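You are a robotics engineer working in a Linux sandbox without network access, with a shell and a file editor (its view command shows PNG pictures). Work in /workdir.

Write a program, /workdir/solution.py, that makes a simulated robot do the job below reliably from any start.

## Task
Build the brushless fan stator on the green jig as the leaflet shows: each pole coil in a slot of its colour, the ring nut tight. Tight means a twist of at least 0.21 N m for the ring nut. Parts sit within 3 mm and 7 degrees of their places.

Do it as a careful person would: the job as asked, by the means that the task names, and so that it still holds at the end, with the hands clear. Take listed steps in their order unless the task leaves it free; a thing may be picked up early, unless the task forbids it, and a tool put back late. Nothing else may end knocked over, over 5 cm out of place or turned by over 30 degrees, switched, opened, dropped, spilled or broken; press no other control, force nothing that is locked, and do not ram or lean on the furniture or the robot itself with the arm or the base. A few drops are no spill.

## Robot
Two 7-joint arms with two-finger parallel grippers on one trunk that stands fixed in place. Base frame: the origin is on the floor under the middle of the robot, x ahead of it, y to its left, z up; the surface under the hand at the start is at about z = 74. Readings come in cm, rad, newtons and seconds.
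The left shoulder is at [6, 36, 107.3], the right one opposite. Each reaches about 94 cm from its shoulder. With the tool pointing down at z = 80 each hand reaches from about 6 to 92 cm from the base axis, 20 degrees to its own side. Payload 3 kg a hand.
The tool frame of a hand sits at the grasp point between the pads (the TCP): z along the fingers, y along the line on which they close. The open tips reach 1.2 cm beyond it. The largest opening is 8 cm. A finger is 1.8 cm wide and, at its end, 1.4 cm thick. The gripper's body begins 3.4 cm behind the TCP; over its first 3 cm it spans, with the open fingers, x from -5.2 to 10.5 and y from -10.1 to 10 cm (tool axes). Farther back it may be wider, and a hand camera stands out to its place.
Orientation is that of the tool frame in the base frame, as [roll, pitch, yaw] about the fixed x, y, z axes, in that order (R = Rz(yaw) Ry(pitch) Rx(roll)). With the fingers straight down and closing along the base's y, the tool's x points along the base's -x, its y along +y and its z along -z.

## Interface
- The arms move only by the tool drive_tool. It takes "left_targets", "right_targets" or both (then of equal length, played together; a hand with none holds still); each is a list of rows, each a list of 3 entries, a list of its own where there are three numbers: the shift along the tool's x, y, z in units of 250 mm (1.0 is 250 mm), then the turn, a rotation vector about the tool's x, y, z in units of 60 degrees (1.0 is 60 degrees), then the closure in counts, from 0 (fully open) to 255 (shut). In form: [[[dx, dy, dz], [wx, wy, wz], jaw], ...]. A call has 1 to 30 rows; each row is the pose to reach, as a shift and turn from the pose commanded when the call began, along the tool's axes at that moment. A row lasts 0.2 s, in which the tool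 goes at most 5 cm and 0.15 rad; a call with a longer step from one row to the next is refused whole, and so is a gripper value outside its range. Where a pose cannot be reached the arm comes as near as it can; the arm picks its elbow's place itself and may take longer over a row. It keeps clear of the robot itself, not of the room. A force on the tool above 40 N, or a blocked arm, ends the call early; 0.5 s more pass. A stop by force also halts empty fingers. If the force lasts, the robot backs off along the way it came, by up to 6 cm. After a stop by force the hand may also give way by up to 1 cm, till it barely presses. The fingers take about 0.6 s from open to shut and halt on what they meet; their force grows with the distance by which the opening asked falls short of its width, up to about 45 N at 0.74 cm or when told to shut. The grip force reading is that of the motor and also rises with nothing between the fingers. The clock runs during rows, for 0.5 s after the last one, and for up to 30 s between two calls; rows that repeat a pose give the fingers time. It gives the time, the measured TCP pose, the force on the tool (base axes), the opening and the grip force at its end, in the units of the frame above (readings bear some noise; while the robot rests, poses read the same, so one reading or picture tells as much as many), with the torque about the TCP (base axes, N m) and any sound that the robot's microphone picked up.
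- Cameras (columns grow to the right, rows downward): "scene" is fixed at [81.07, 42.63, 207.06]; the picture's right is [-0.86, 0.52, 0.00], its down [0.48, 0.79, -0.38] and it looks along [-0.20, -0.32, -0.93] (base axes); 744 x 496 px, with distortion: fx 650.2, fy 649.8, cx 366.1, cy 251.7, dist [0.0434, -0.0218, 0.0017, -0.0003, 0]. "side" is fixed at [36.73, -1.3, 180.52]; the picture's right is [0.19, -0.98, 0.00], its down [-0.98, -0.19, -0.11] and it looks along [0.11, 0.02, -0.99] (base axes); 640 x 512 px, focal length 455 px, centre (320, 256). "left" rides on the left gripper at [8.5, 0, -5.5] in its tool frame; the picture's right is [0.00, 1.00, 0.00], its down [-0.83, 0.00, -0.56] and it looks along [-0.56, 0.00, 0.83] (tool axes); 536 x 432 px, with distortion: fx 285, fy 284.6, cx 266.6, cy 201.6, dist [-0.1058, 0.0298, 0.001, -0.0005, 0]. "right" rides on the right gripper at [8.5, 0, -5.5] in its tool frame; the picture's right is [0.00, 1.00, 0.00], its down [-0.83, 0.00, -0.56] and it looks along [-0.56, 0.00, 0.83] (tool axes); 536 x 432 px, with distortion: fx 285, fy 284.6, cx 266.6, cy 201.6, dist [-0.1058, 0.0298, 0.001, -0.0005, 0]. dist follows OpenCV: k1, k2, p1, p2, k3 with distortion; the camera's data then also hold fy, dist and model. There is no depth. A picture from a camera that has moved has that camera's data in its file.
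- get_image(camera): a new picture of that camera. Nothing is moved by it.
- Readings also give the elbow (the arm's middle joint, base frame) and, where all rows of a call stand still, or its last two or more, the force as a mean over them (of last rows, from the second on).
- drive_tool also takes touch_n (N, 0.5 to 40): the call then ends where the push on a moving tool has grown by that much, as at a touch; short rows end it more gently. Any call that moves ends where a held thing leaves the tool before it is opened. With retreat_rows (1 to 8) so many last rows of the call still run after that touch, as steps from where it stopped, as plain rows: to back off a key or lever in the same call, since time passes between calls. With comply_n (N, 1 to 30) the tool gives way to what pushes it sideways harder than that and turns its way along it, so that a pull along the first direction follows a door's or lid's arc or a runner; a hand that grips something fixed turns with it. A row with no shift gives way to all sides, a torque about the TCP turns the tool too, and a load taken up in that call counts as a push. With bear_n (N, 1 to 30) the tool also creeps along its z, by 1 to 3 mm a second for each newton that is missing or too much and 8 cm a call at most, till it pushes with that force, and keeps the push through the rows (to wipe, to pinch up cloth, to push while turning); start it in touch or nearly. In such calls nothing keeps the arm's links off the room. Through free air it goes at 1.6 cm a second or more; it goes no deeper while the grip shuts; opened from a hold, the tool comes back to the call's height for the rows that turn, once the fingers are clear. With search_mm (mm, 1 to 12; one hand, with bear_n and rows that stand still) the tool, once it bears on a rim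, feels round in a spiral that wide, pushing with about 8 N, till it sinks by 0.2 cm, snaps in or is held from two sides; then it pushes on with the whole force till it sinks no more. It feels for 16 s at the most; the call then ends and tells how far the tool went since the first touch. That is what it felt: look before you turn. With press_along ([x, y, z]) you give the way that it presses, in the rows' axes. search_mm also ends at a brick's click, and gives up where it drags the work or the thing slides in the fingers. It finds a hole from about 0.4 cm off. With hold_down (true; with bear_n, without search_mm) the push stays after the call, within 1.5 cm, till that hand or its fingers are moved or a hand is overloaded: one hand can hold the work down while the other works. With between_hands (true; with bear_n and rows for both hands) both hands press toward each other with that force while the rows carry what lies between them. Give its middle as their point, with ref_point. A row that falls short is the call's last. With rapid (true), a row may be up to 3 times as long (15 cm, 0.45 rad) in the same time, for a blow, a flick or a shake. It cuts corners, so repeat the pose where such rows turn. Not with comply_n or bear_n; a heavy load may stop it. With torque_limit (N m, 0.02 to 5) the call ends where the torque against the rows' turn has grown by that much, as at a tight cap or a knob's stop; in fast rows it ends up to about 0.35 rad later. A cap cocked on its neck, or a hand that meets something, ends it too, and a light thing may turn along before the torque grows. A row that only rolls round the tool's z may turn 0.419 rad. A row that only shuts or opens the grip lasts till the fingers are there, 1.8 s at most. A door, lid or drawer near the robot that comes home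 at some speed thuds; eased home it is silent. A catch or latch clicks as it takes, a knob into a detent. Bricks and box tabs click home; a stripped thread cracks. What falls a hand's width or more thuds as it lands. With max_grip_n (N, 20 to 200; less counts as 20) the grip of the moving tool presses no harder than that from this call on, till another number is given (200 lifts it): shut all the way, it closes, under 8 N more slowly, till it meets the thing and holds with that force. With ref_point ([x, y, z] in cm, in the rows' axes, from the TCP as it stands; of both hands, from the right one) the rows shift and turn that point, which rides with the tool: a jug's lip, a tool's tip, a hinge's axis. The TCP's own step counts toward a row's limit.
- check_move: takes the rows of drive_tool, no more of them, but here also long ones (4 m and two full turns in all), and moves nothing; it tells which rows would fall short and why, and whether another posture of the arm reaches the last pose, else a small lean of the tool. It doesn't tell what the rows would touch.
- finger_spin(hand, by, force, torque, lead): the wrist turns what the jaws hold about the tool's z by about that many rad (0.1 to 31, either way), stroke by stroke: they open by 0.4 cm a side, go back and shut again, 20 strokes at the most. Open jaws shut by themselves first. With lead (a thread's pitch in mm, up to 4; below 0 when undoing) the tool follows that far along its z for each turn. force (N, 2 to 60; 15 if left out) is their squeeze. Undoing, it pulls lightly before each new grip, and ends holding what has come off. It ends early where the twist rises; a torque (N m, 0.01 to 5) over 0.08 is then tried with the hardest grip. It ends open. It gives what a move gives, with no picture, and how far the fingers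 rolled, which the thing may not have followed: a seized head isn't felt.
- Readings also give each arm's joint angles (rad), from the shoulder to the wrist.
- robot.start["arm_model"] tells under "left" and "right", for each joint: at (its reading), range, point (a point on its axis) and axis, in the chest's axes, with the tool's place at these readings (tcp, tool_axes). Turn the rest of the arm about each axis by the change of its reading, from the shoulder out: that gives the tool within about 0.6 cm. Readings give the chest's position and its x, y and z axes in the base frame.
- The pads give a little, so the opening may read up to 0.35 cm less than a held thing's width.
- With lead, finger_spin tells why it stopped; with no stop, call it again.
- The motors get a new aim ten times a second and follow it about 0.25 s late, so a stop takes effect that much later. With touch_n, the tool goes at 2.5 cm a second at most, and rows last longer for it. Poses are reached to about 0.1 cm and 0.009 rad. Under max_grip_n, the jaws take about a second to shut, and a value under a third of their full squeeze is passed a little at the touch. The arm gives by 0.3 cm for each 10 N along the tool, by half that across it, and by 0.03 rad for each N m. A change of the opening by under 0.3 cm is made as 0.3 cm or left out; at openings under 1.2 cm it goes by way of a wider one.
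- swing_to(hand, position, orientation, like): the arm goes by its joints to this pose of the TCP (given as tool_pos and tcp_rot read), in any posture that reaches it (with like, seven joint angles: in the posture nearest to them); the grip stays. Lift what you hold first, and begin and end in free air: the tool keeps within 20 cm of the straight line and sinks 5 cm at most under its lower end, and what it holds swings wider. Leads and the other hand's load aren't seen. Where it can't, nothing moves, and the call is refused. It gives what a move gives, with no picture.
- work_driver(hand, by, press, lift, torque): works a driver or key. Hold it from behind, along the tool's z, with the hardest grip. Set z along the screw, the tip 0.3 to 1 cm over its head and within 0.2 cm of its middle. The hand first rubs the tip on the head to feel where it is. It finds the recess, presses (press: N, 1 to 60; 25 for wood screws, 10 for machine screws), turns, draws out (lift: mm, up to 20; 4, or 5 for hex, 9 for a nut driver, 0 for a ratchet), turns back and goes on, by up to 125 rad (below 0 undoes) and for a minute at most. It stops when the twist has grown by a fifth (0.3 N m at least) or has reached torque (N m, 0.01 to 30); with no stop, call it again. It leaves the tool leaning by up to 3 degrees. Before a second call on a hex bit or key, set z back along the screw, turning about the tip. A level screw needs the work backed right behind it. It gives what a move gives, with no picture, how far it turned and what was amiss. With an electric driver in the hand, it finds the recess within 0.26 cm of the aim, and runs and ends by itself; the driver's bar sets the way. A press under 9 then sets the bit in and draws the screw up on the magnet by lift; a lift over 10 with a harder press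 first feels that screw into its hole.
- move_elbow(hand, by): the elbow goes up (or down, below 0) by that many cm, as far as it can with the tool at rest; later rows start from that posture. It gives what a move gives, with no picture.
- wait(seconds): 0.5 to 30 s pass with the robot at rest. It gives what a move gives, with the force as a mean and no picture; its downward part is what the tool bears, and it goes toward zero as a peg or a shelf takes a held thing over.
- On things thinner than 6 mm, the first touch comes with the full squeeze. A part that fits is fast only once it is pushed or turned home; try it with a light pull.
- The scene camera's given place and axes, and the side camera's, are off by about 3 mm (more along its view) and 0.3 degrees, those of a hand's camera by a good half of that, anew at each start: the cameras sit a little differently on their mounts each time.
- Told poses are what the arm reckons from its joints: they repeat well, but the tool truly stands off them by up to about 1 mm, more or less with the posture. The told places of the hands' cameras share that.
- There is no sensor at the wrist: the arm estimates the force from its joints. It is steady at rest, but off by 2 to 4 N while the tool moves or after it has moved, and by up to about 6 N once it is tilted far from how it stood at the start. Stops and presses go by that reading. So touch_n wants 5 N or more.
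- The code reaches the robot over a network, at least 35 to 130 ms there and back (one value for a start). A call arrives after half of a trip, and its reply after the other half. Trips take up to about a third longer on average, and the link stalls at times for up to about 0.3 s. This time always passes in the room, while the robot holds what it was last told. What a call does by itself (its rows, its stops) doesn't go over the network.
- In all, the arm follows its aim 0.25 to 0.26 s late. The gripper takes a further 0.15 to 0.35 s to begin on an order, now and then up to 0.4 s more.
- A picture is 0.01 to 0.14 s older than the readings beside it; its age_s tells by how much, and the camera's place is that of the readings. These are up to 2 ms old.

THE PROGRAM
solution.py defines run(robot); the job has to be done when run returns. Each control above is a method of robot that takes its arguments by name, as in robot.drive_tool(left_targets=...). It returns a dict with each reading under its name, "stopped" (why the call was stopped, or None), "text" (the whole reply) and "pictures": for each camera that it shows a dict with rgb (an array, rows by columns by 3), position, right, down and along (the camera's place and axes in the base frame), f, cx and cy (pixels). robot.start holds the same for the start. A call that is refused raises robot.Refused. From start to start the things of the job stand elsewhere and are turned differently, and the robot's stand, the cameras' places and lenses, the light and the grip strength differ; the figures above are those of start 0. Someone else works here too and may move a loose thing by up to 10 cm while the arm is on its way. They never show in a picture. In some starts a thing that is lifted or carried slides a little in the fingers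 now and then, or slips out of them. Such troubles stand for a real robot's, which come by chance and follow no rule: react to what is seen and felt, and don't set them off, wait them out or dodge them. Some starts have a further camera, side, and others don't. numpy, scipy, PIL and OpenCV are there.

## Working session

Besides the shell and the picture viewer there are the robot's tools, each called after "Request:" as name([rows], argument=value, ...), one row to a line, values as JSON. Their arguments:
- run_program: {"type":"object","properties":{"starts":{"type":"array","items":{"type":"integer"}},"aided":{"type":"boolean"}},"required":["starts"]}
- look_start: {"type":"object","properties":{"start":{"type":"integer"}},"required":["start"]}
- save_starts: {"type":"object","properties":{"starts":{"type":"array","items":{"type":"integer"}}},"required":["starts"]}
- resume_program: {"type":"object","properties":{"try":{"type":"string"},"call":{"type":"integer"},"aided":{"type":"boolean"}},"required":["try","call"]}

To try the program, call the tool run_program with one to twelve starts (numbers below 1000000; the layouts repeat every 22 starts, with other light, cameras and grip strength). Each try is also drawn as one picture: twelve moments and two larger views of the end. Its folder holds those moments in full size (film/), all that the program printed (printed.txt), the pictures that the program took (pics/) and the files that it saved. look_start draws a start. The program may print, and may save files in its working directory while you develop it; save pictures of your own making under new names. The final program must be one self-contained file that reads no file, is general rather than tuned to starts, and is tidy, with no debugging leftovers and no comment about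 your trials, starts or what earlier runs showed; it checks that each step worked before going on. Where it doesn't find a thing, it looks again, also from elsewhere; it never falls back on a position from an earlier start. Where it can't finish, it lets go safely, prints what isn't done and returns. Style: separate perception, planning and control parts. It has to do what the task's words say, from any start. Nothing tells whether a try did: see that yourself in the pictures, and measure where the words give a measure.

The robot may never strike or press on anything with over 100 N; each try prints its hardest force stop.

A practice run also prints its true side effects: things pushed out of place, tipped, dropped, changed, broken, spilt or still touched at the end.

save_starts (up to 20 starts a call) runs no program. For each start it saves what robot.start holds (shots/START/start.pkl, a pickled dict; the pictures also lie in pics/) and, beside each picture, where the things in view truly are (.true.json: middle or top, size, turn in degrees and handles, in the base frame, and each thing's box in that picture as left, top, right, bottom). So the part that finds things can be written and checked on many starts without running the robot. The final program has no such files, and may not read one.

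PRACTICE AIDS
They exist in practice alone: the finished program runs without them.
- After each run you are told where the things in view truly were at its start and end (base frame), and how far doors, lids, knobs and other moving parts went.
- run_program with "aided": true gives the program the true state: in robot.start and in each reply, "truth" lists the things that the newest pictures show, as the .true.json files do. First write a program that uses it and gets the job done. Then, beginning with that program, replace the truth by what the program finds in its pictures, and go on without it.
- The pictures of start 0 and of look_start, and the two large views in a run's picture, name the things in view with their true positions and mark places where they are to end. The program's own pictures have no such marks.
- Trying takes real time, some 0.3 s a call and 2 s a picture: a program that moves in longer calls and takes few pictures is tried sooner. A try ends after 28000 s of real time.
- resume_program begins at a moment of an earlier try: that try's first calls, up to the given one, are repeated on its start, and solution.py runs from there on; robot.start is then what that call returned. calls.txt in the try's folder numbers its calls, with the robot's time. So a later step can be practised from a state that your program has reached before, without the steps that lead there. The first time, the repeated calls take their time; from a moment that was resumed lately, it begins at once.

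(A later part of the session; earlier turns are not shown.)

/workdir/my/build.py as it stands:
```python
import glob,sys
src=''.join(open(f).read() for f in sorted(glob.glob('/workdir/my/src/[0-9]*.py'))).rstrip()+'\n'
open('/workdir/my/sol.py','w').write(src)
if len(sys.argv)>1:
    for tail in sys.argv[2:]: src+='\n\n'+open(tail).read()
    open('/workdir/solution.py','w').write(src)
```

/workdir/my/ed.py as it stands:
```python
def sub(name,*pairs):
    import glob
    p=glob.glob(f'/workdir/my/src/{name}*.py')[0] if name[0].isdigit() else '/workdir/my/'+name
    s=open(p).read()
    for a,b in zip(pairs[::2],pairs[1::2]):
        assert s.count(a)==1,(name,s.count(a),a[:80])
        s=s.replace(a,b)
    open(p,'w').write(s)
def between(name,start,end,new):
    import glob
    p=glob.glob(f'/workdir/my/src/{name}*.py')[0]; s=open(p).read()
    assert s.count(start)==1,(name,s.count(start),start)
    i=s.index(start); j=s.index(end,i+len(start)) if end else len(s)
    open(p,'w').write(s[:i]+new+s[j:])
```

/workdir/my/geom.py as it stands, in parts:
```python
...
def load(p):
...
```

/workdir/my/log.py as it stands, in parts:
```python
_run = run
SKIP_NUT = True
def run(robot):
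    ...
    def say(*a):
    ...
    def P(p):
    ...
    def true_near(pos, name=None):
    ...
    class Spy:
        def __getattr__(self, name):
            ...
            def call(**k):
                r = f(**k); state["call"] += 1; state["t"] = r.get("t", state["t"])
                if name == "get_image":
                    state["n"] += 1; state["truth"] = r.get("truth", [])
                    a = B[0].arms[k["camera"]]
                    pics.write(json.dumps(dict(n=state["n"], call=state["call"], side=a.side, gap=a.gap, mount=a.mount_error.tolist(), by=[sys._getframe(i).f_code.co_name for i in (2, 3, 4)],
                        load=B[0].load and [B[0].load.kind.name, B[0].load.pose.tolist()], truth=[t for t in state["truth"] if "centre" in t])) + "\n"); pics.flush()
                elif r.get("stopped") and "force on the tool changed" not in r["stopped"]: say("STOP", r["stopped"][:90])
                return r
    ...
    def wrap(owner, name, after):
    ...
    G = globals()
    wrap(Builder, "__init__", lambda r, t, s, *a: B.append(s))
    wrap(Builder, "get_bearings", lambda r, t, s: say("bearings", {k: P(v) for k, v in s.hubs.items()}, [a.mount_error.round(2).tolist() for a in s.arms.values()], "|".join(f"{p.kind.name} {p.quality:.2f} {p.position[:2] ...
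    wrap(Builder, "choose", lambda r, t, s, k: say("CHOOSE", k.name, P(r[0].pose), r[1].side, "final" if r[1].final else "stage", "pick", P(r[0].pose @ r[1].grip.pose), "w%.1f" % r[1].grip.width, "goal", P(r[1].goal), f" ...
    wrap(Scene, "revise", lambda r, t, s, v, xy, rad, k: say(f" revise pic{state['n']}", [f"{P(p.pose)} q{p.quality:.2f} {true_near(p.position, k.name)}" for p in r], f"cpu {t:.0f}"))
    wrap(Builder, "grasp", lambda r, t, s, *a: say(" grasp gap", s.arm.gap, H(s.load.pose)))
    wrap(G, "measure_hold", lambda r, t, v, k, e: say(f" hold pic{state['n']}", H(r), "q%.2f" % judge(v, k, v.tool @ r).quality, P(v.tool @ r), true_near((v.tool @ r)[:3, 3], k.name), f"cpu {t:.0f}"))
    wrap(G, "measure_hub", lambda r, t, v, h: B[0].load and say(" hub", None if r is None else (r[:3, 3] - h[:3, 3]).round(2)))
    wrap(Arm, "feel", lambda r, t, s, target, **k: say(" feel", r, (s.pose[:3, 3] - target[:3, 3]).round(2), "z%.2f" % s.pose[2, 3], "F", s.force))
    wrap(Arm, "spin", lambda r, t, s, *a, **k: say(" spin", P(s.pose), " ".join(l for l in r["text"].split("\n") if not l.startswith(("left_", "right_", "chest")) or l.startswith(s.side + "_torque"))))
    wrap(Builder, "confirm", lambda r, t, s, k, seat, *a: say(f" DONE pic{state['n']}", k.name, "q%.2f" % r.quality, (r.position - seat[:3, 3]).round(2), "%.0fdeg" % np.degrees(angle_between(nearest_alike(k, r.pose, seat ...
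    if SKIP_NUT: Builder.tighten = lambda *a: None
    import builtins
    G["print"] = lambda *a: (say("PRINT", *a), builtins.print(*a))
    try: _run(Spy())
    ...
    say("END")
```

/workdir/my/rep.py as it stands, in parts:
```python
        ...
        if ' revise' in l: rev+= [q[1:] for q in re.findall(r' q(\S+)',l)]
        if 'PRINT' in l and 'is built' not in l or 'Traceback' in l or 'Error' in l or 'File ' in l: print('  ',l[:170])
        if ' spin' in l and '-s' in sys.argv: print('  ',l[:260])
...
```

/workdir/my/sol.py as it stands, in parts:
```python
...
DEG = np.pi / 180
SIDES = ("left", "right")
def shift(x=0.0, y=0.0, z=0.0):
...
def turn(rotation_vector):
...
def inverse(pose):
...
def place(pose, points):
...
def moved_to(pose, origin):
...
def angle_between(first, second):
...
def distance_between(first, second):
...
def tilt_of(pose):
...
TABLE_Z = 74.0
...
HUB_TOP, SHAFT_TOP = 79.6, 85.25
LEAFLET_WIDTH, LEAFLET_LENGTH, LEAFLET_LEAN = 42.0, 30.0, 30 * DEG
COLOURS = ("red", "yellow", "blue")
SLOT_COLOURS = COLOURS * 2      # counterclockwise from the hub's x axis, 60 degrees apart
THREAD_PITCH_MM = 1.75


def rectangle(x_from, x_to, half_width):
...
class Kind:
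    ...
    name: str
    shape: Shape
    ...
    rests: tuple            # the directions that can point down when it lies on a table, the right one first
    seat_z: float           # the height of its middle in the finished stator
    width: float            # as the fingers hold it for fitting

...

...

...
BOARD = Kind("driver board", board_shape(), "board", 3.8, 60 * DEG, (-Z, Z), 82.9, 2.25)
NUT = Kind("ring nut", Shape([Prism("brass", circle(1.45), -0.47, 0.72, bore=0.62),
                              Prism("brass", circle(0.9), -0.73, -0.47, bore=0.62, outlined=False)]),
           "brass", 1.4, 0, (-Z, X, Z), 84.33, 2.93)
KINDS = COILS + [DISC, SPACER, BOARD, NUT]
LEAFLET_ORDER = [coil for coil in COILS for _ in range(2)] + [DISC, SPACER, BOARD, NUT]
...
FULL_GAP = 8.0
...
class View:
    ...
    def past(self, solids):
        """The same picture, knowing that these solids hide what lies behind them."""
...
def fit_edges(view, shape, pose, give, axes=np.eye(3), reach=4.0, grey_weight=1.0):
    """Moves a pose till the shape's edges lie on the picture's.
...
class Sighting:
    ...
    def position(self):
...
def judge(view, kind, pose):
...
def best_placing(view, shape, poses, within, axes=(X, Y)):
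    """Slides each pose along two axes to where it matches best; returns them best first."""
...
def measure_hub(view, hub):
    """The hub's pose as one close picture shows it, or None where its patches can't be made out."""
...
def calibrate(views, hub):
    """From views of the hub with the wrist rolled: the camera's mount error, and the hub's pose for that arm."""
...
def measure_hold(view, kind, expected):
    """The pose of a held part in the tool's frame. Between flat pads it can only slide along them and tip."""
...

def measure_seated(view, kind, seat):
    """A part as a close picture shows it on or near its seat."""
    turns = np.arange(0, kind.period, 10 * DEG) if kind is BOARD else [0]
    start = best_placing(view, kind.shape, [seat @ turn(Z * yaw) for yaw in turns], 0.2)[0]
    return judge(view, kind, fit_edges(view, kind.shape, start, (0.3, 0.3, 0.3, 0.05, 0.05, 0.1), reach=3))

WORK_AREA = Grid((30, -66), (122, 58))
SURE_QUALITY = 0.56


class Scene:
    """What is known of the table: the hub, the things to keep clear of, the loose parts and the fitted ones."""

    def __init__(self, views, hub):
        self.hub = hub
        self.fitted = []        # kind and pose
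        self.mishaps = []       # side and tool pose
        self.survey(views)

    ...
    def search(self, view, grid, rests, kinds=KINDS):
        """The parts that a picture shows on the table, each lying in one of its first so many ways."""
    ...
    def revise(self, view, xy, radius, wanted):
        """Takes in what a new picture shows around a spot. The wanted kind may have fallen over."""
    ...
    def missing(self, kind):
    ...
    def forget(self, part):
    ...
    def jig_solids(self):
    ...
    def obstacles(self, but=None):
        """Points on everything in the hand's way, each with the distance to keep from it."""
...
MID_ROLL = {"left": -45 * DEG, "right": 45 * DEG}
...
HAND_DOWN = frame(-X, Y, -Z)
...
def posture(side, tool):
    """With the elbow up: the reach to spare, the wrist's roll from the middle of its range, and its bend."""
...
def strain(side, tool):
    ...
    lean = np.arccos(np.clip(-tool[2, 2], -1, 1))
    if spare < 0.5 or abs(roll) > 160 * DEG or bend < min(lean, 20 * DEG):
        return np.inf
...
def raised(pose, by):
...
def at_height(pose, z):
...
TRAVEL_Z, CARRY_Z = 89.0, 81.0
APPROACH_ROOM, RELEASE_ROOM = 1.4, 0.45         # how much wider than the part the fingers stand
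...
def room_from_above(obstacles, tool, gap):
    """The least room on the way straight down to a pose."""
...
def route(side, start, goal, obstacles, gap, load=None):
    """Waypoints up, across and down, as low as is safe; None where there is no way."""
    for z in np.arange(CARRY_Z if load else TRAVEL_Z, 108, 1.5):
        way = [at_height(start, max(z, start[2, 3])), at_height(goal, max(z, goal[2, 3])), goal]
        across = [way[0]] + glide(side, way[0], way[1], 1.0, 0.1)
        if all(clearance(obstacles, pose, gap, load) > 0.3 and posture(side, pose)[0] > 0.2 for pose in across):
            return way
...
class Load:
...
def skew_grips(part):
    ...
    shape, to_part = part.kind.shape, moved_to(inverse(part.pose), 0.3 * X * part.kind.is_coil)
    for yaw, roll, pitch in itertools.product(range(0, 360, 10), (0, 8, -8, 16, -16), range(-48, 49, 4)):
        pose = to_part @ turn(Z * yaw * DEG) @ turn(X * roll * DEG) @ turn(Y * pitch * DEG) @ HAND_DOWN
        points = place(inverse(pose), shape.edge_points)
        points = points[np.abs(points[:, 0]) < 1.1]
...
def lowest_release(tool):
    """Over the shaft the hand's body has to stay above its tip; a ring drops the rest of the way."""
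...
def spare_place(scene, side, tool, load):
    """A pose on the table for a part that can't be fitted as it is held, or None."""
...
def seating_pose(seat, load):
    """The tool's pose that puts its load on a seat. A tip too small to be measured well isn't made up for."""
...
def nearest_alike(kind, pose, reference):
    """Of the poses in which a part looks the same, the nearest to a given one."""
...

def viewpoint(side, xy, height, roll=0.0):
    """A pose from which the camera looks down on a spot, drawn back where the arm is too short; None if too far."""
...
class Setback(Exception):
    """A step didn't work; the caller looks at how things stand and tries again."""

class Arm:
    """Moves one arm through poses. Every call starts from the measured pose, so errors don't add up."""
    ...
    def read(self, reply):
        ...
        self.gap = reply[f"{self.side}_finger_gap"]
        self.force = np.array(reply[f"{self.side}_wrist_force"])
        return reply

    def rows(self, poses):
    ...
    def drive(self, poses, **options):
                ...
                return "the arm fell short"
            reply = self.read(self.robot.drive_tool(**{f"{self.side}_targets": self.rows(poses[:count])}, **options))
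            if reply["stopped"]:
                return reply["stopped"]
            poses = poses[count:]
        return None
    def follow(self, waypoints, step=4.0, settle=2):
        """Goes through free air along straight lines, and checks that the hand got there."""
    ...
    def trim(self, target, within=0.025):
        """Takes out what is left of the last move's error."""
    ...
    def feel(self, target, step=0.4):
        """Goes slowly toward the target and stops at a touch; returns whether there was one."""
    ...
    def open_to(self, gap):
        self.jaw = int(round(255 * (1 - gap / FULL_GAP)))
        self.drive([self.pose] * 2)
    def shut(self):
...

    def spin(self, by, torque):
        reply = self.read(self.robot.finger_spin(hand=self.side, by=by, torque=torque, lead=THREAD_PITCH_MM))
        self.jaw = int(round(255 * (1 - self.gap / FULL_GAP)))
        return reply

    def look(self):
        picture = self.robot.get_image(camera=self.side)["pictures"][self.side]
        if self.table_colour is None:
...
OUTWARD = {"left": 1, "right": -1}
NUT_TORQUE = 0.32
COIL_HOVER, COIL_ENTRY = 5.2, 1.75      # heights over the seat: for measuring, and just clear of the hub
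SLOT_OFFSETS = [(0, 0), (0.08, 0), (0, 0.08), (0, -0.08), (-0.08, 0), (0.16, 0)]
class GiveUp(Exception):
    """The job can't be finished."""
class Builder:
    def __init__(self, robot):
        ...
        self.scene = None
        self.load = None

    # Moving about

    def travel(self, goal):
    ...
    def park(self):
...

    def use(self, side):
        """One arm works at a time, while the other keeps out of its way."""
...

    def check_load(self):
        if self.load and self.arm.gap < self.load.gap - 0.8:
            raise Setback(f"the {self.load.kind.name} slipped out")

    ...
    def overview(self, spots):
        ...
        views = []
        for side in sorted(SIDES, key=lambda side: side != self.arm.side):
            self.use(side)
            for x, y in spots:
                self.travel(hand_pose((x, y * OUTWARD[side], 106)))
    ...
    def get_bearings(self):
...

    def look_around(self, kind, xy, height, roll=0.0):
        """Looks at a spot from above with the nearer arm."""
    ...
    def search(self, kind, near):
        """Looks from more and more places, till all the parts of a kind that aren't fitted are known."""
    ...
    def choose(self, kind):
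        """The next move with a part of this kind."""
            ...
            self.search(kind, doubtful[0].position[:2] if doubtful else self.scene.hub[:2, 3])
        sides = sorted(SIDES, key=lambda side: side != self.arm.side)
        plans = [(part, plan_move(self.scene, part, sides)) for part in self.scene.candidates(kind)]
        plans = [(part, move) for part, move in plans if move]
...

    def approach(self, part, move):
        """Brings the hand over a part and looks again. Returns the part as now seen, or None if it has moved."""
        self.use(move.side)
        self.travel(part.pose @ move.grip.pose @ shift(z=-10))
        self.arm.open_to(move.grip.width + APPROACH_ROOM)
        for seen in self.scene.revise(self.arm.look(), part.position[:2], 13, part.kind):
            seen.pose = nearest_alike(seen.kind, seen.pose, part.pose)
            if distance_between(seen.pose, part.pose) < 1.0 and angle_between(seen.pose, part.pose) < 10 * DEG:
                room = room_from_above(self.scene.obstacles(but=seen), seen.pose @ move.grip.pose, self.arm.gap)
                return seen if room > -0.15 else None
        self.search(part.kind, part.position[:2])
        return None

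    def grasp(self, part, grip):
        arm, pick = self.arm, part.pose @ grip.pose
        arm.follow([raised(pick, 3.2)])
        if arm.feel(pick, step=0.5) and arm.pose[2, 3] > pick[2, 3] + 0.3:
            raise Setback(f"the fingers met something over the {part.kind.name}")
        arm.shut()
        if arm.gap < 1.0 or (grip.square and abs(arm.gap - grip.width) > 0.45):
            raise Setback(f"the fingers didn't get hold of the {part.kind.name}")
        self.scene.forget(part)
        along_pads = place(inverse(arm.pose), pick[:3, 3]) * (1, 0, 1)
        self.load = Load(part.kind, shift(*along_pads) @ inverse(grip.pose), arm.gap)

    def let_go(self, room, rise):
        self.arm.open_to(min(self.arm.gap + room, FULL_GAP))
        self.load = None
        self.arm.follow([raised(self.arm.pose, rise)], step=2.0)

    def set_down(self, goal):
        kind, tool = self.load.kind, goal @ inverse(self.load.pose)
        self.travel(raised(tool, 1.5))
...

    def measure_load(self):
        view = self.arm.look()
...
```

```bash
cd /workdir/my; python3 - <<'EOF'
from ed import *
sub('50','if spare < 0.5 or','if spare < 0.2 or')
sub('20','LEAFLET_WIDTH, LEAFLET_LENGTH, LEAFLET_LEAN = 42.0, 30.0, 30 * DEG','LEAFLET_LENGTH, LEAFLET_LEAN = 30.0, 30 * DEG',
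 '"brass", 1.4, 0, (-Z, X, Z), 84.33, 2.93)','"brass", 1.4, 0, (-Z, X, Z), 85.4, 2.93)',
 'THREAD_PITCH_MM = 1.75\n','THREAD_PITCH_MM = 1.75\nTIGHT_NUT_Z = 84.33\n',
 '# the height of its middle in the finished stator','# the height of its middle once it is put on the stator')
sub('60','''    for yaw, roll, pitch in itertools.product(range(0, 360, 10), (0, 8, -8, 16, -16), range(-48, 49, 4)):
        pose = to_part @ turn(Z * yaw * DEG) @ turn(X * roll * DEG) @ turn(Y * pitch * DEG) @ HAND_DOWN
''','''    for yaw, roll, pitch, aside in itertools.product(range(0, 360, 10), (0, 6, -6, 12, -12), range(-48, 49, 4),
                                                     (0, 0.6, -0.6)):
        pose = to_part @ turn(Z * yaw * DEG) @ turn(X * roll * DEG) @ turn(Y * pitch * DEG) @ shift(aside) @ HAND_DOWN
''','''    """Waypoints up, across and down, as low as is safe; None where there is no way."""
''','''    """Waypoints up, across and down, as low as is safe; None where there is no way."""
    if distance_between(start, at_height(goal, start[2, 3])) < 1.2 and angle_between(start, goal) < 11 * DEG:
        return [at_height(goal, max(start[2, 3], goal[2, 3])), goal]
''','''def viewpoint(side,''','''def hover_pose(obstacles, pick, gaps):
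    """Drawn back along the fingers from a grip, so that the camera sees the part, and high enough to be free."""
    pose = pick @ shift(z=-10)
    while pose[2, 3] < 96 and min(room_from_above(obstacles, pose, gap) for gap in gaps) < 0.3:
        pose = raised(pose, 1)
    return pose


def viewpoint(side,''','posture(side, pose)[0] > 0.2 for','posture(side, pose)[0] > 0.1 for')
between('35','def measure_seated(',None,'''def measure_seated(view, kind, seat):
    """A part as a close picture shows it on or near its seat."""
    turns = np.arange(0, kind.period, 10 * DEG) if kind is BOARD else [0]
    start = best_placing(view, kind.shape, [seat @ turn(Z * yaw) for yaw in turns], 0.2)[0]
    return judge(view, kind, fit_edges(view, kind.shape, start, (0.3, 0.3, 0.3, 0.05, 0.05, 0.1), reach=3))


def looks_seated(view, kind, seat):
    seen = measure_seated(view, kind, seat)
    return seen.quality > 0.6 and distance_between(seen.pose, seat) < 0.45 and tilt_of(seen.pose) < 7 * DEG


def measure_nut(view, hub):
    """The height of the nut on its thread, or None where the picture doesn't show it."""
    seen = max((measure_seated(view, NUT, at_height(hub, z)) for z in np.linspace(TIGHT_NUT_Z, NUT.seat_z, 4)),
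               key=lambda sighting: sighting.score)
    return seen.position[2] if seen.quality > 0.5 else None
''')
sub('70','''            reply = self.read(self.robot.drive_tool(**{f"{self.side}_targets": self.rows(poses[:count])}, **options))
            if reply["stopped"]:
                return reply["stopped"]
''','''            stopped = self.order(self.robot.drive_tool, **{f"{self.side}_targets": self.rows(poses[:count])}, **options)
            if stopped:
                return stopped
''','''        self.force = np.array(reply[f"{self.side}_wrist_force"])
        return reply
''','''
    def order(self, control, **arguments):
        """Calls one of the robot's controls; returns why it stopped early, or None."""
        try:
            reply = control(**arguments)
        except self.robot.Refused as refusal:
            raise Setback(f"the robot refused: {refusal}") from None
        self.read(reply)
        return reply["stopped"]
''','''    def spin(self, by, torque):
        reply = self.read(self.robot.finger_spin(hand=self.side, by=by, torque=torque, lead=THREAD_PITCH_MM))
        self.jaw = int(round(255 * (1 - self.gap / FULL_GAP)))
        return reply
''','''    def spin(self, by, torque):
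        """Turns what the fingers hold along the thread; returns whether the twist rose to the torque."""
        lead = THREAD_PITCH_MM * float(np.sign(by))
        stopped = self.order(self.robot.finger_spin, hand=self.side, by=by, torque=torque, lead=lead)
        self.jaw = jaw_for(self.gap)
        return "rose to the torque" in (stopped or "")
''','self.jaw = int(round(255 * (1 - gap / FULL_GAP)))','self.jaw = jaw_for(gap)',
'class Arm:','''def jaw_for(gap):
    return int(np.clip(round(255 * (1 - gap / FULL_GAP)), 0, 255))


class Arm:''')

sub('80','''        self.load = None

    # Moving''','''        self.load = None
        self.move = None        # the move under way

    # Moving''',
'''    def check_load(self):
        if self.load and self.arm.gap < self.load.gap - 0.8:
''','''    def holds_load(self):
        return self.load is not None and self.arm.gap > self.load.gap - 0.8

    def check_load(self):
        if self.load and not self.holds_load():
''')
between('80','        for side in sorted(SIDES, key=lambda side: side != self.arm.side):\n            self.use(side)\n            self.calibrate_arm()','    def look_around(','''        for side in self.sides():
            self.use(side)
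            self.calibrate_arm()
        if not self.hubs:
            raise GiveUp("the hub couldn't be measured")
        self.scene.hub = next(iter(self.hubs.values()))
        self.hubs = {side: self.hubs.get(side, self.scene.hub) for side in SIDES}

    def calibrate_arm(self):
        arm, hub, views = self.arm, self.scene.hub, []
        for height, roll in ((88.5, -100), (88.5, 0), (88.5, 100), (90, 50), (90, -50), (90, -140)):
            pose = viewpoint(arm.side, hub[:2, 3], height, MID_ROLL[arm.side] + roll * DEG)
            if pose is not None:
                self.travel(pose)
                views.append(arm.look())
            result = calibrate(views[-4:], hub) if len(views) >= 3 else None
            if result:
                arm.mount_error, self.hubs[arm.side] = result
                return

''')
sub('80','for side in sorted(SIDES, key=lambda side: side != self.arm.side):','for side in self.sides():',
'        sides = sorted(SIDES, key=lambda side: side != self.arm.side)\n','        sides = self.sides()\n',
'''    def use(self, side):''','''    def sides(self):
        """Both sides, that of the working arm first."""
        return sorted(SIDES, key=lambda side: side != self.arm.side)

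    def use(self, side):''')
between('80','    def approach(self','    def let_go(','''    def approach(self, part, move):
        """Brings the hand over a part and looks again. Returns the part as now seen, or None if it has moved."""
        self.use(move.side)
        arm, gap = self.arm, move.grip.width + APPROACH_ROOM
        self.travel(hover_pose(self.scene.obstacles(), part.pose @ move.grip.pose, (arm.gap, gap)))
        arm.open_to(gap)
        for seen in self.scene.revise(arm.look(), part.position[:2], 13, part.kind):
            seen.pose = nearest_alike(seen.kind, seen.pose, part.pose)
            if distance_between(seen.pose, part.pose) < 1.0 and angle_between(seen.pose, part.pose) < 10 * DEG:
                pick = seen.pose @ move.grip.pose
                room = room_from_above(self.scene.obstacles(but=seen), pick, gap)
                return seen if room > -0.25 and posture(arm.side, pick)[0] > 0.1 else None
        self.search(part.kind, part.position[:2])
        return None

    def close_on(self, pick):
        """Comes down to a grip and shuts the fingers, unless they meet something on the way."""
        self.travel(raised(pick, 3.2))
        if self.arm.feel(pick, step=0.5) and self.arm.pose[2, 3] > pick[2, 3] + 0.3:
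            raise Setback("the fingers met something on the way down")
        self.arm.shut()

    def grasp(self, part, grip):
        arm, pick = self.arm, part.pose @ grip.pose
        self.close_on(pick)
        if arm.gap < 1.0 or (grip.square and abs(arm.gap - grip.width) > 0.45):
            raise Setback("the fingers didn't get hold of it")
        self.scene.forget(part)
        along_pads = place(inverse(arm.pose), pick[:3, 3]) * (1, 0, 1)
        self.load = Load(part.kind, shift(*along_pads) @ inverse(grip.pose), arm.gap)

''')
between('80','    def measure_load(self',None,'''    def put_away(self):
        """Puts the held part on a free spot or, for want of one, on what lies below it."""
        arm = self.arm
        arm.follow([raised(arm.pose, 1.0)], step=0.5)
        goal = spare_place(self.scene, arm.side, arm.pose, self.load)
        if goal is not None:
            self.set_down(goal)
        else:
            arm.feel(at_height(arm.pose, TABLE_Z + 1.5))
            self.let_go(APPROACH_ROOM, 4.0)

    # Fitting

    def own(self, seat):
        """A seat as the working arm reckons it."""
        return self.hubs[self.arm.side] @ inverse(self.scene.hub) @ seat

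    def measure_load(self):
        view = self.arm.look()
        self.load.pose = measure_hold(view, self.load.kind, self.load.pose)
        return view

    def look_at_stator(self):
        return self.arm.look().past(self.scene.jig_solids()[2:])

    def slide_home(self, target):
        """Lowers a coil, going on from wherever the slot has pushed the hand. Returns whether it is seated."""
        arm, aim = self.arm, raised(target, -0.4)
        for _ in range(5):
            before = arm.pose[2, 3]
            arm.feel(aim, step=0.2)
            self.check_load()
            if arm.pose[2, 3] < target[2, 3] + 0.2 or arm.pose[2, 3] > before - 0.08:
                break
            aim = moved_to(aim, (*arm.pose[:2, 3], aim[2, 3]))
        return arm.pose[2, 3] < target[2, 3] + 0.2

    def fit_coil(self, seat):
        arm, hub, in_hub = self.arm, self.hubs[self.arm.side], inverse(self.scene.hub) @ seat
        for offset in SLOT_OFFSETS:
            self.travel(raised(hub @ in_hub @ inverse(self.load.pose), COIL_HOVER))
            seen = measure_hub(self.measure_load(), hub)
            if seen is not None and distance_between(seen, hub) < 0.3:
                hub = moved_to(hub, (*seen[:2, 3], HUB_TOP))
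            target = seating_pose(hub @ in_hub @ shift(*offset), self.load)
            if room_from_above(self.scene.obstacles(), target, arm.gap) < -0.3:
                raise Setback("it has slid too far in the fingers")
            arm.follow([raised(target, COIL_ENTRY)], step=1.5)
            arm.trim(raised(target, COIL_ENTRY))
            if self.slide_home(target):
                arm.feel(shift(*(-SLOT_PLAY * seat[:3, 0] + 0.05 * Z)) @ arm.pose, step=0.05)
                self.let_go(RELEASE_ROOM, 90 - arm.pose[2, 3])
                return
            arm.follow([at_height(arm.pose, target[2, 3] + COIL_ENTRY + 0.5)], step=0.5)
        raise Setback("it doesn't enter its slot")

    def fit_ring(self, seat):
        arm, kind, seat = self.arm, self.load.kind, self.own(seat)
        entry = SHAFT_TOP + 1.2 - kind.seat_z
        self.travel(raised(seat @ inverse(self.load.pose), entry + 0.5))
        self.measure_load()
        target = seating_pose(seat, self.load)
        arm.follow([raised(target, entry)], step=1.5)
        arm.trim(raised(target, entry))
        end = lowest_release(raised(target, -0.3))
        arm.feel(end, step=0.2 if kind is NUT else 0.4)
        self.check_load()
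        if arm.pose[2, 3] > end[2, 3] + 0.6:
            raise Setback("it doesn't go down the shaft")
        self.let_go(APPROACH_ROOM, 91 - arm.pose[2, 3])

    def feels_seated(self, kind, move):
        """Takes hold at the seat, to feel whether a part is there, and presses it down."""
        arm, room = self.arm, RELEASE_ROOM if kind.is_coil else APPROACH_ROOM
        arm.open_to(kind.width + room)
        self.close_on(lowest_release(self.own(move.goal) @ move.grip.pose))
        there = abs(arm.gap - kind.width) < 0.35
        if there:
            arm.feel(lowest_release(raised(arm.pose, -0.8)), step=0.2)
        self.let_go(room, 91 - arm.pose[2, 3])
        return there

    def confirm(self, kind, move):
        """Books a part as fitted if it is seen on its seat or, where the picture leaves doubt, felt there."""
        seated = looks_seated(self.look_at_stator(), kind, self.own(move.goal)) or self.feels_seated(kind, move)
        if seated:
            self.scene.fitted.append((kind, move.goal))
        return seated

    def screw_down(self, height, back_off):
        """Turns the nut from a height on its thread; returns whether the twist rose, and its height then."""
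        arm, hub = self.arm, self.hubs[self.arm.side]
        arm.open_to(NUT.width + APPROACH_ROOM)
        self.close_on(moved_to(arm.pose, (*hub[:2, 3], height + NUT_GRIP)))
        if abs(arm.gap - NUT.width) > 0.45:
            raise Setback("the fingers didn't get hold of the nut")
        if back_off:
            arm.spin(-np.pi, NUT_TORQUE)
            arm.shut()
        arm.feel(raised(arm.pose, -0.3), step=0.1)
        twisted = False
        for _ in range(6):
            if not twisted and arm.pose[2, 3] > TIGHT_NUT_Z + NUT_GRIP - 0.4:
                twisted = arm.spin(25, NUT_TORQUE)
        return twisted, arm.pose[2, 3] - NUT_GRIP

    def tighten(self):
        """The nut is tight once the twist has risen to the torque with the nut at the foot of its thread."""
        arm, twisted, height = self.arm, False, NUT.seat_z
        for _ in range(4):
            try:
                twisted, height = self.screw_down(height, back_off=twisted)
            except Setback as setback:
                print(f"Setback in tightening: {setback}")
                twisted = False
            self.let_go(APPROACH_ROOM, 91 - arm.pose[2, 3])
            height = measure_nut(self.look_at_stator(), self.hubs[arm.side]) or height
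            if twisted and height < TIGHT_NUT_Z + 0.4:
                return
        raise GiveUp("the ring nut couldn't be tightened")

    # The order of the work

    def advance(self, kind):
        """Takes a part one move further: to its seat, or to a spot from which it can be fitted."""
        part, move = self.choose(kind)
        part, self.move = self.approach(part, move), move
        if part is None:
            return
        self.grasp(part, move.grip)
        if move.final:
            (self.fit_coil if kind.is_coil else self.fit_ring)(move.goal)
            if not self.confirm(kind, move):
                raise Setback("it isn't on its seat")
        else:
            self.set_down(move.goal)

    def recover(self, kind):
        """Gets the hand empty and free, and finds the part again. It may have dropped onto its seat."""
        arm, move, spot = self.arm, self.move, self.arm.pose[:2, 3]
        if self.holds_load():
            self.put_away()
            return
        self.let_go(APPROACH_ROOM, 1.0)
        if move and move.final and np.linalg.norm(spot - move.goal[:2, 3]) < 1.5:
            self.travel(viewpoint(arm.side, spot, 91))
            if self.confirm(kind, move):
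                return
        self.look_around(kind, spot, 92)
        self.search(kind, spot)

    def install(self, kind):
        missing, step, self.move = self.scene.missing(kind), self.advance, None
        for _ in range(24):
            try:
                step(kind)
                step = self.advance
            except Setback as setback:
                print(f"Setback with the {kind.name}: {setback}")
                self.scene.mishaps.append((self.arm.side, self.arm.pose))
                step = self.recover
            if self.scene.missing(kind) < missing:
                return
        raise GiveUp(f"the {kind.name} couldn't be fitted")

    def build(self):
        self.get_bearings()
        for kind in LEAFLET_ORDER:
            self.install(kind)
        self.tighten()

    def stand_down(self):
        """Lets go safely and takes the hand clear of the work."""
        try:
            if self.holds_load():
                self.put_away()
            elif self.arm.pose[2, 3] < TRAVEL_Z:
                self.let_go(RELEASE_ROOM, 1.0)
            self.park()
        except Setback as setback:
            print(f"The {self.arm.side} hand couldn't be taken clear: {setback}")


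def run(robot):
    builder = Builder(robot)
    try:
        builder.build()
        print("The stator is built and its ring nut is tight.")
    except (GiveUp, Setback) as reason:
        left = LEAFLET_ORDER[len(builder.scene.fitted) if builder.scene else 0:]
        steps = [f"fit the {kind.name}" for kind in left] + ["tighten the ring nut"]
        print(f"Stopped: {reason}. Not done: {', '.join(steps)}.")
    builder.stand_down()
''')
sub('80','''NUT_TORQUE = 0.32
''','''NUT_TORQUE = 0.32                       # N m, half as much again as counts as tight
NUT_GRIP = 0.85                         # the height of the TCP over the nut's middle
SLOT_PLAY = 0.2                         # by which a coil is drawn in against the hub
''','raise Setback(f"the {self.load.kind.name} slipped out")','raise Setback("it has slipped out")')
sub('log.py','''"z%.2f" % s.pose[2, 3], "F", s.force))''','''"z%.2f" % s.pose[2, 3]))''',
'''wrap(Arm, "spin", lambda r, t, s, *a, **k: say(" spin", P(s.pose), " ".join(l for l in r["text"].split("\\n") if not l.startswith(("left_", "right_", "chest")) or l.startswith(s.side + "_torque"))))''',
'''wrap(Arm, "spin", lambda r, t, s, *a, **k: say(" spin", P(s.pose), r, " ".join(l for l in state["text"].split("\\n") if not l.startswith(("left_", "right_", "chest")))))
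    wrap(Builder, "feels_seated", lambda r, t, s, k, m: say(" FELT", k.name, r))
    wrap(G, "measure_nut", lambda r, t, *a: say(" NUT", r, true_near(np.zeros(3), "ring nut"), true_near(np.zeros(3), "driver board")))''',
'''state["t"] = r.get("t", state["t"])''','''state["t"] = r.get("t", state["t"]); state["text"] = r.get("text", "")''',
'''wrap(Builder, "confirm", lambda r, t, s, k, seat, *a: say(''','''wrap(G, "measure_seated", lambda r, t, v, k, seat: sys._getframe(2).f_code.co_name == "looks_seated" and say(''',
'SKIP_NUT = True','SKIP_NUT = False')
sub('rep.py',"if 'PRINT' in l and","if 'FELT' in l and 'spacer True' not in l or ' NUT ' in l or 'PRINT' in l and")
EOF
python3 build.py run log.py; python3 t9.py; python3 t8.py
```

```text
011_start17 [89.494  6.257 75.49 ] -94.71223449802636
50 3.8206303119659424
  3.70 left -30 [-18.0, -31.0, 0.0] roll-0 w4.4 z76.8 sp0.7 room 0.88 []
  3.91 left -42 [-16.0, -28.0, 0.0] roll6 w4.6 z76.5 sp0.6 room 1.14 []
  3.95 left -30 [-16.0, -28.0, 0.0] roll-0 w4.4 z76.5 sp0.5 room 0.94 []
  4.07 left -20 [-11.0, -30.0, 0.0] roll0 w4.2 z76.4 sp0.6 room 0.65 []
  4.22 left -18 [-16.0, -28.0, 0.0] roll-6 w4.2 z76.4 sp0.6 room 0.79 []
  4.55 left -53 [-18.0, -29.0, 0.0] roll12 w4.6 z76.7 sp0.5 room 1.19 []
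  4.65 left -40 [-23.0, -28.0, 0.0] roll-0 w4.5 z76.8 sp0.4 room 1.12 []
  5.04 left 160 [-11.0, -30.0, 0.0] roll-0 w4.2 z76.4 sp0.6 room 0.65 []
('left', array([62.  , 14.  , 75.49])) 8.531074523925781
011_start5 [85.475  0.525 75.49 ] -157.73522711550174
5 4.3520591259002686
  6.09 left 173 [-15.0, -22.0, 0.0] roll12 w3.7 z77.2 sp0.6 room 0.27 []
  7.38 left -7 [-15.0, -22.0, 0.0] roll-12 w3.7 z77.2 sp0.6 room -0.15 [(np.float64(-0.15), 'jig', 'cam', 0)]
  7.76 left -178 [-12.0, -20.0, 0.0] roll12 w3.4 z77.2 sp0.5 room -0.11 [(np.float64(-0.11), 'jig', 'back', 0)]
  8.35 left 163 [-19.0, -19.0, 0.0] roll12 w3.7 z77.2 sp0.2 room 0.78 []
  9.59 left -17 [-19.0, -19.0, 0.0] roll-12 w3.7 z77.2 sp0.2 room -0.05 [(np.float64(-0.05), 'jig', 'cam', 0)]
('left', array([58.  , -6.  , 75.49])) 9.521898984909058
0 Lx>L R L L20>L L>L R R R R R 3.7
1 L10 L7 R R L10x>L R R R R R10>R 5.1
2 R R Lx>R R R L R R R R 1.5
3 L R R10 L R R R R R R 0.7
4 L R L L30x>L R4 L R R R R 1.1
5 L10 L25q>R4 L L10>R7 R R10 R L R R 9.6
6 R4 L10x>L4 R4 L5x>R R R R R R R 3.2
7 R L>R L25>R R10 R R10x>R R R R R 8.6
8 L L>R L R L20x>L L L L R R 4.2
9 R7 R10>L4 L10 R L10x>R L L R R R 3.7
10 L4 R20>R R L>R7 L L10 R R R R 8.7
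11 R L Lx>R L Rq>L R>L R R R R 22.4
12 Rx>R R R R L R R R R R 1.6
13 R R>R R R R4 R R R R R 4.3
14 R L L R R Lx>L L L L L 2.4
15 L R L R L R R R R R 0.9
16 Rx>R R R R Rx>R L R R R R 2.8
17 R R R R10 R NONE[89.4  6.3]-97 R R R R 4.5
18 R20x>R R L L>R R L25>L R R R R 3.7
19 Lx>L R4 R R L L L L R R 1.7
20 L L4 Rx>R L L L L R R R 2.4
21 L7 R R L>R R R4 R R R R 2.8
```

Request:
run_program(starts=[5,17,8,9], aided=true)

```text
start 5: the program ran to its end; ended at 778 s after 311 calls; force stops 0; side effects: none; picture: runs/013_start5/film.png
truly, at the start (base frame, cm): red pole coil middle [68.4, -12.5, 75.5], turned -77.0 degrees; yellow pole coil middle [70.8, 21.2, 75.5], turned -19.0 degrees; blue pole coil middle [54.9, 15.3, 75.5], turned 140.0 degrees; red pole coil middle [85.5, 0.7, 75.5], turned -159.0 degrees; yellow pole coil middle [84.6, 24.1, 75.5], turned 33.0 degrees; blue pole coil middle [60.7, 6.2, 75.5], turned 141.0 degrees; clamp disc middle [52.7, -22.5, 74.7], turned -131.0 degrees; nylon spacer middle [71.8, 8.1, 74.6], turned -110.0 degrees; driver board middle [80.4, -23.7, 74.7], turned 80.0 degrees; ring nut middle [70.3, -28.4, 74.7], turned -175.0 degrees; spares box lid flap middle [54.7, 31.9, 74.1], turned to 0.0 degrees (shut 90.0, open 0.0); stator hub middle [75.7, -2.0, 80.0], turned -90.0 degrees
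truly, at the end (base frame, cm): red pole coil middle [75.7, 2.1, 78.9], turned 91.0 degrees; yellow pole coil middle [79.2, -4.0, 78.9], turned -28.0 degrees; blue pole coil middle [79.2, 0.0, 78.9], turned 29.0 degrees; red pole coil middle [75.7, -6.1, 78.9], turned -89.0 degrees; yellow pole coil middle [72.2, 0.1, 78.9], turned 149.0 degrees; blue pole coil middle [72.2, -4.0, 78.9], turned -150.0 degrees; clamp disc middle [75.7, -2.0, 80.3], turned -131.0 degrees; nylon spacer middle [75.7, -2.0, 81.6], turned -81.0 degrees; driver board middle [75.7, -2.0, 82.9], turned 90.0 degrees; ring nut middle [75.7, -2.0, 84.3], turned 167.0 degrees; spares box right back ear middle [43.2, 51.6, 74.1], turned to 0.0 degrees (shut 90.0, open 0.0); spares box right lid wing middle [44.2, 41.2, 74.1], turned to 0.0 degrees (shut 90.0, open 0.0); spares box back wall middle [54.7, 51.6, 74.1], turned to -0.0 degrees (shut 90.0, open 0.0); spares box right side middle [43.1, 62.2, 74.1], turned to 0.0 degrees (shut 90.0, open 0.0); spares box lid middle [54.7, 41.5, 74.1], turned to 0.0 degrees (shut 90.0, open 0.0); spares box middle [54.7, 62.2, 74.1], turned 180.0 degrees
truly, parts that move: spares box lid flap turns from 90 (shut) to 0 (open) degrees: 0 at the start, 0 to 0 on the way, 0 at the end; spares box right lid wing turns from 90 (shut) to 0 (open) degrees: 0 at the start, 0 to 0 on the way, 0 at the end; spares box lid turns from 90 (shut) to 0 (open) degrees: 0 at the start, 0 to 0 on the way, 0 at the end; spares box right back ear turns from 90 (shut) to 0 (open) degrees: 0 at the start, 0 to 0 on the way, 0 at the end; spares box left lid wing turns from 90 (shut) to 0 (open) degrees: 0 at the start, 0 to 0 on the way, 0 at the end; spares box left back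 ear turns from 90 (shut) to 0 (open) degrees: 0 at the start, 0 to 0 on the way, 0 at the end; spares box right side turns from 90 (shut) to 0 (open) degrees: 0 at the start, 0 to 0 on the way, 0 at the end; spares box right front ear turns from 90 (shut) to 0 (open) degrees: -0 at the start, -0 to -0 on the way, -0 at the end
Setback with the yellow coil: stopped in row 11 (left hand): the held thing left the tool; the commanded pose is now the measured one
Setback with the yellow coil: stopped in row 6 (left hand): the held thing left the tool; the commanded pose is now the measured one
Setback with the blue coil: stopped in row 12 (right hand): the held thing left the tool; the commanded pose is now the measured one
Setback with the nylon spacer: the left arm fell short
The stator is built and its ring nut is tight.

start 17: the program ran to its end; ended at 716 s after 301 calls; force stops 0; side effects: none; picture: runs/013_start17/film.png
truly, at the start (base frame, cm): red pole coil middle [53.2, 9.8, 75.5], turned -111.0 degrees; yellow pole coil middle [46.2, -5.7, 75.5], turned 95.0 degrees; blue pole coil middle [64.4, 1.2, 75.5], turned 63.0 degrees; red pole coil middle [54.7, -24.8, 75.5], turned 22.0 degrees; yellow pole coil middle [71.5, 11.0, 75.5], turned -5.0 degrees; blue pole coil middle [89.4, 6.3, 75.5], turned -97.0 degrees; clamp disc middle [57.8, -48.5, 74.7], turned 99.0 degrees; nylon spacer middle [65.6, -28.2, 74.6], turned -100.0 degrees; driver board middle [65.0, -37.8, 74.7], turned -164.0 degrees; ring nut middle [52.7, -12.3, 74.7], turned -115.0 degrees; spares box lid flap middle [44.7, 16.9, 74.1], turned to 0.0 degrees (shut 90.0, open 0.0); spares box left lid wing middle [55.2, 26.2, 74.1], turned to 0.0 degrees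 (shut 90.0, open 0.0); spares box lid middle [44.7, 26.5, 74.1], turned to 0.0 degrees (shut 90.0, open 0.0); stator hub middle [65.7, -17.0, 80.0], turned -90.0 degrees; spares box left back ear middle [56.2, 36.6, 74.1], turned to 0.0 degrees (shut 90.0, open 0.0); top cover middle [61.9, -62.5, 76.0], turned -90.0 degrees
truly, at the end (base frame, cm): red pole coil middle [65.7, -21.1, 78.9], turned -89.0 degrees; yellow pole coil middle [62.2, -15.0, 78.9], turned 149.0 degrees; blue pole coil middle [69.2, -15.0, 78.9], turned 30.0 degrees; red pole coil middle [65.7, -13.0, 78.9], turned 91.0 degrees; yellow pole coil middle [69.2, -19.1, 78.9], turned -32.0 degrees; blue pole coil middle [62.2, -19.0, 78.9], turned -150.0 degrees; clamp disc middle [65.7, -17.0, 80.3], turned 129.0 degrees; nylon spacer middle [65.7, -17.0, 81.6], turned -100.0 degrees; driver board middle [65.7, -17.0, 82.9], turned 149.0 degrees; ring nut middle [65.7, -17.0, 84.3], turned 107.0 degrees; spares box middle [44.7, 47.2, 74.1], turned 180.0 degrees; spares box front wall middle [44.7, 57.7, 74.1], turned to -0.0 degrees (shut 90.0, open 0.0); spares box wall top middle [44.7, 60.5, 74.1], turned to -0.0 degrees (shut 90.0, open 0.0); spares box left side middle [56.3, 47.2, 74.1], turned to 0.0 degrees (shut 90.0, open 0.0); spares box right side middle [33.1, 47.2, 74.1], turned to 0.0 degrees (shut 90.0, open 0.0); spares box back wall middle [44.7, 36.6, 74.1], turned to -0.0 degrees (shut 90.0, open 0.0)
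truly, parts that move: spares box lid flap turns from 90 (shut) to 0 (open) degrees: 0 at the start, 0 to 0 on the way, 0 at the end; spares box left lid wing turns from 90 (shut) to 0 (open) degrees: 0 at the start, 0 to 0 on the way, 0 at the end; spares box lid turns from 90 (shut) to 0 (open) degrees: 0 at the start, 0 to 0 on the way, 0 at the end; spares box left back ear turns from 90 (shut) to 0 (open) degrees: 0 at the start, 0 to 0 on the way, 0 at the end; spares box right lid wing turns from 90 (shut) to 0 (open) degrees: 0 at the start, 0 to 0 on the way, 0 at the end; spares box back wall turns from 90 (shut) to 0 (open) degrees: -0 at the start, -0 to -0 on the way, -0 at the end; spares box right back ear turns from 90 (shut) to 0 (open) degrees: 0 at the start, 0 to 0 on the way, 0 at the end; spares box front wall turns from 90 (shut) to 0 (open) degrees: -0 at the start, -0 to -0 on the way, -0 at the end
Setback with the clamp disc: it doesn't go down the shaft
Setback with the nylon spacer: it doesn't go down the shaft
Setback with the nylon spacer: it doesn't go down the shaft
Setback with the ring nut: it doesn't go down the shaft
The stator is built and its ring nut is tight.

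start 8: the program ran to its end; ended at 1307 s after 340 calls; force stops 0; side effects: none; picture: runs/013_start8/film.png
truly, at the start (base frame, cm): red pole coil middle [66.3, 35.7, 75.5], turned 3.0 degrees; yellow pole coil middle [46.2, 18.9, 75.5], turned -40.0 degrees; blue pole coil middle [79.4, 20.6, 75.5], turned -61.0 degrees; red pole coil middle [57.4, 26.7, 75.5], turned 141.0 degrees; yellow pole coil middle [60.7, 19.1, 75.5], turned 128.0 degrees; blue pole coil middle [53.3, 10.3, 75.5], turned -168.0 degrees; clamp disc middle [50.1, -3.7, 74.7], turned 8.0 degrees; nylon spacer middle [56.6, -8.6, 74.6], turned 2.0 degrees; driver board middle [72.7, -14.8, 74.7], turned 7.0 degrees; ring nut middle [62.2, -15.6, 74.7], turned -70.0 degrees; stator hub middle [65.7, 3.0, 80.0], turned -90.0 degrees; spares box lid flap middle [44.7, 36.9, 74.1], turned to 0.0 degrees (shut 90.0, open 0.0); spares box left lid wing middle [55.3, 46.2, 74.1], turned to 0.0 degrees (shut 90.0, open 0.0); spares box lid middle [44.7, 46.5, 74.1], turned to 0.0 degrees (shut 90.0, open 0.0); spares box right lid wing middle [34.2, 46.2, 74.1], turned to 0.0 degrees (shut 90.0, open 0.0); rotor ring middle [76.7, -34.5, 74.8], turned -90.0 degrees
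truly, at the end (base frame, cm): red pole coil middle [65.7, 7.0, 78.9], turned 90.0 degrees; yellow pole coil middle [69.2, 1.0, 78.9], turned -30.0 degrees; blue pole coil middle [79.4, 20.6, 75.5], turned -61.0 degrees; red pole coil middle [65.6, -1.1, 78.9], turned -94.0 degrees; yellow pole coil middle [60.0, 20.0, 75.5], turned 120.0 degrees; blue pole coil middle [53.3, 10.3, 75.5], turned -168.0 degrees; clamp disc middle [50.1, -3.7, 74.7], turned 8.0 degrees; nylon spacer middle [56.6, -8.6, 74.6], turned 2.0 degrees; driver board middle [72.7, -14.8, 74.7], turned 7.0 degrees; ring nut middle [62.2, -15.6, 74.7], turned -70.0 degrees; spares box lid middle [44.7, 46.5, 74.1], turned to 0.0 degrees (shut 90.0, open 0.0); spares box back wall middle [44.7, 56.6, 74.1], turned to -0.0 degrees (shut 90.0, open 0.0); spares box left lid wing middle [55.3, 46.2, 74.1], turned to 0.0 degrees (shut 90.0, open 0.0); spares box right lid wing middle [34.2, 46.2, 74.1], turned to 0.0 degrees (shut 90.0, open 0.0); spares box lid flap middle [44.7, 36.9, 74.1], turned to 0.0 degrees (shut 90.0, open 0.0); spares box left back ear middle [56.3, 56.6, 74.1], turned to 0.0 degrees (shut 90.0, open 0.0)
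truly, parts that move: spares box lid flap turns from 90 (shut) to 0 (open) degrees: 0 at the start, 0 to 0 on the way, 0 at the end; spares box left lid wing turns from 90 (shut) to 0 (open) degrees: 0 at the start, 0 to 0 on the way, 0 at the end; spares box lid turns from 90 (shut) to 0 (open) degrees: 0 at the start, 0 to 0 on the way, 0 at the end; spares box right lid wing turns from 90 (shut) to 0 (open) degrees: 0 at the start, 0 to 0 on the way, 0 at the end; spares box back wall turns from 90 (shut) to 0 (open) degrees: -0 at the start, -0 to -0 on the way, -0 at the end; spares box left back ear turns from 90 (shut) to 0 (open) degrees: 0 at the start, 0 to 0 on the way, 0 at the end; spares box left side turns from 90 (shut) to 0 (open) degrees: 0 at the start, 0 to 0 on the way, 0 at the end
Setback with the red coil: the fingers didn't get hold of it
Stopped: the yellow coil couldn't be fitted. Not done: fit the yellow coil, fit the blue coil, fit the blue coil, fit the clamp disc, fit the nylon spacer, fit the driver board, fit the ring nut, tighten the ring nut.

start 9: the program ran to its end; ended at 674 s after 264 calls; force stops 0; side effects: none; picture: runs/013_start9/film.png
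truly, at the start (base frame, cm): red pole coil middle [72.3, 8.7, 75.5], turned 71.0 degrees; yellow pole coil middle [68.7, 20.0, 75.5], turned 111.0 degrees; blue pole coil middle [80.5, 3.0, 75.5], turned 71.0 degrees; red pole coil middle [78.2, -16.9, 75.5], turned 45.0 degrees; yellow pole coil middle [76.1, -4.8, 75.5], turned -141.0 degrees; blue pole coil middle [47.6, -7.4, 75.5], turned -66.0 degrees; clamp disc middle [59.2, 9.6, 74.7], turned 157.0 degrees; nylon spacer middle [61.7, -41.1, 74.6], turned -16.0 degrees; driver board middle [70.1, -33.2, 74.7], turned 105.0 degrees; ring nut middle [58.2, -21.0, 74.7], turned -16.0 degrees; spares box left lid wing middle [55.3, 31.2, 74.1], turned to 0.0 degrees (shut 90.0, open 0.0); spares box lid flap middle [44.7, 21.9, 74.1], turned to 0.0 degrees (shut 90.0, open 0.0); spares box lid middle [44.7, 31.5, 74.1], turned to 0.0 degrees (shut 90.0, open 0.0); spares box left back ear middle [56.3, 41.6, 74.1], turned to 0.0 degrees (shut 90.0, open 0.0); stator hub middle [65.7, -12.0, 80.0], turned -90.0 degrees; spares box back wall middle [44.7, 41.6, 74.1], turned to -0.0 degrees (shut 90.0, open 0.0)
truly, at the end (base frame, cm): red pole coil middle [65.7, -16.1, 78.9], turned -88.0 degrees; yellow pole coil middle [62.2, -9.9, 78.9], turned 150.0 degrees; blue pole coil middle [69.2, -10.0, 78.9], turned 31.0 degrees; red pole coil middle [65.7, -7.9, 78.9], turned 91.0 degrees; yellow pole coil middle [69.2, -14.1, 78.9], turned -31.0 degrees; blue pole coil middle [62.2, -14.0, 78.9], turned -149.0 degrees; clamp disc middle [65.7, -12.0, 80.3], turned 157.0 degrees; nylon spacer middle [65.7, -12.0, 81.6], turned -14.0 degrees; driver board middle [65.7, -12.1, 82.9], turned 83.0 degrees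; ring nut middle [65.7, -12.0, 84.3], turned -32.0 degrees; spares box middle [44.7, 52.2, 74.1], turned 180.0 degrees; spares box back wall middle [44.7, 41.6, 74.1], turned to -0.0 degrees (shut 90.0, open 0.0); spares box left side middle [56.3, 52.2, 74.1], turned to 0.0 degrees (shut 90.0, open 0.0); spares box right side middle [33.1, 52.2, 74.1], turned to 0.0 degrees (shut 90.0, open 0.0); spares box front wall middle [44.7, 62.7, 74.1], turned to -0.0 degrees (shut 90.0, open 0.0); spares box left back ear middle [56.3, 41.6, 74.1], turned to 0.0 degrees (shut 90.0, open 0.0)
truly, parts that move: spares box left lid wing turns from 90 (shut) to 0 (open) degrees: 0 at the start, 0 to 0 on the way, 0 at the end; spares box lid flap turns from 90 (shut) to 0 (open) degrees: 0 at the start, 0 to 0 on the way, 0 at the end; spares box lid turns from 90 (shut) to 0 (open) degrees: 0 at the start, 0 to 0 on the way, 0 at the end; spares box left back ear turns from 90 (shut) to 0 (open) degrees: 0 at the start, 0 to 0 on the way, 0 at the end; spares box back wall turns from 90 (shut) to 0 (open) degrees: -0 at the start, -0 to -0 on the way, -0 at the end; spares box right lid wing turns from 90 (shut) to 0 (open) degrees: 0 at the start, 0 to 0 on the way, 0 at the end; spares box left side turns from 90 (shut) to 0 (open) degrees: 0 at the start, 0 to 0 on the way, 0 at the end; spares box right side turns from 90 (shut) to 0 (open) degrees: 0 at the start, 0 to 0 on the way, 0 at the end
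Setback with the red coil: the fingers didn't get hold of it
Setback with the blue coil: stopped in row 7 (left hand): the held thing left the tool; the commanded pose is now the measured one
The stator is built and its ring nut is tight.
```

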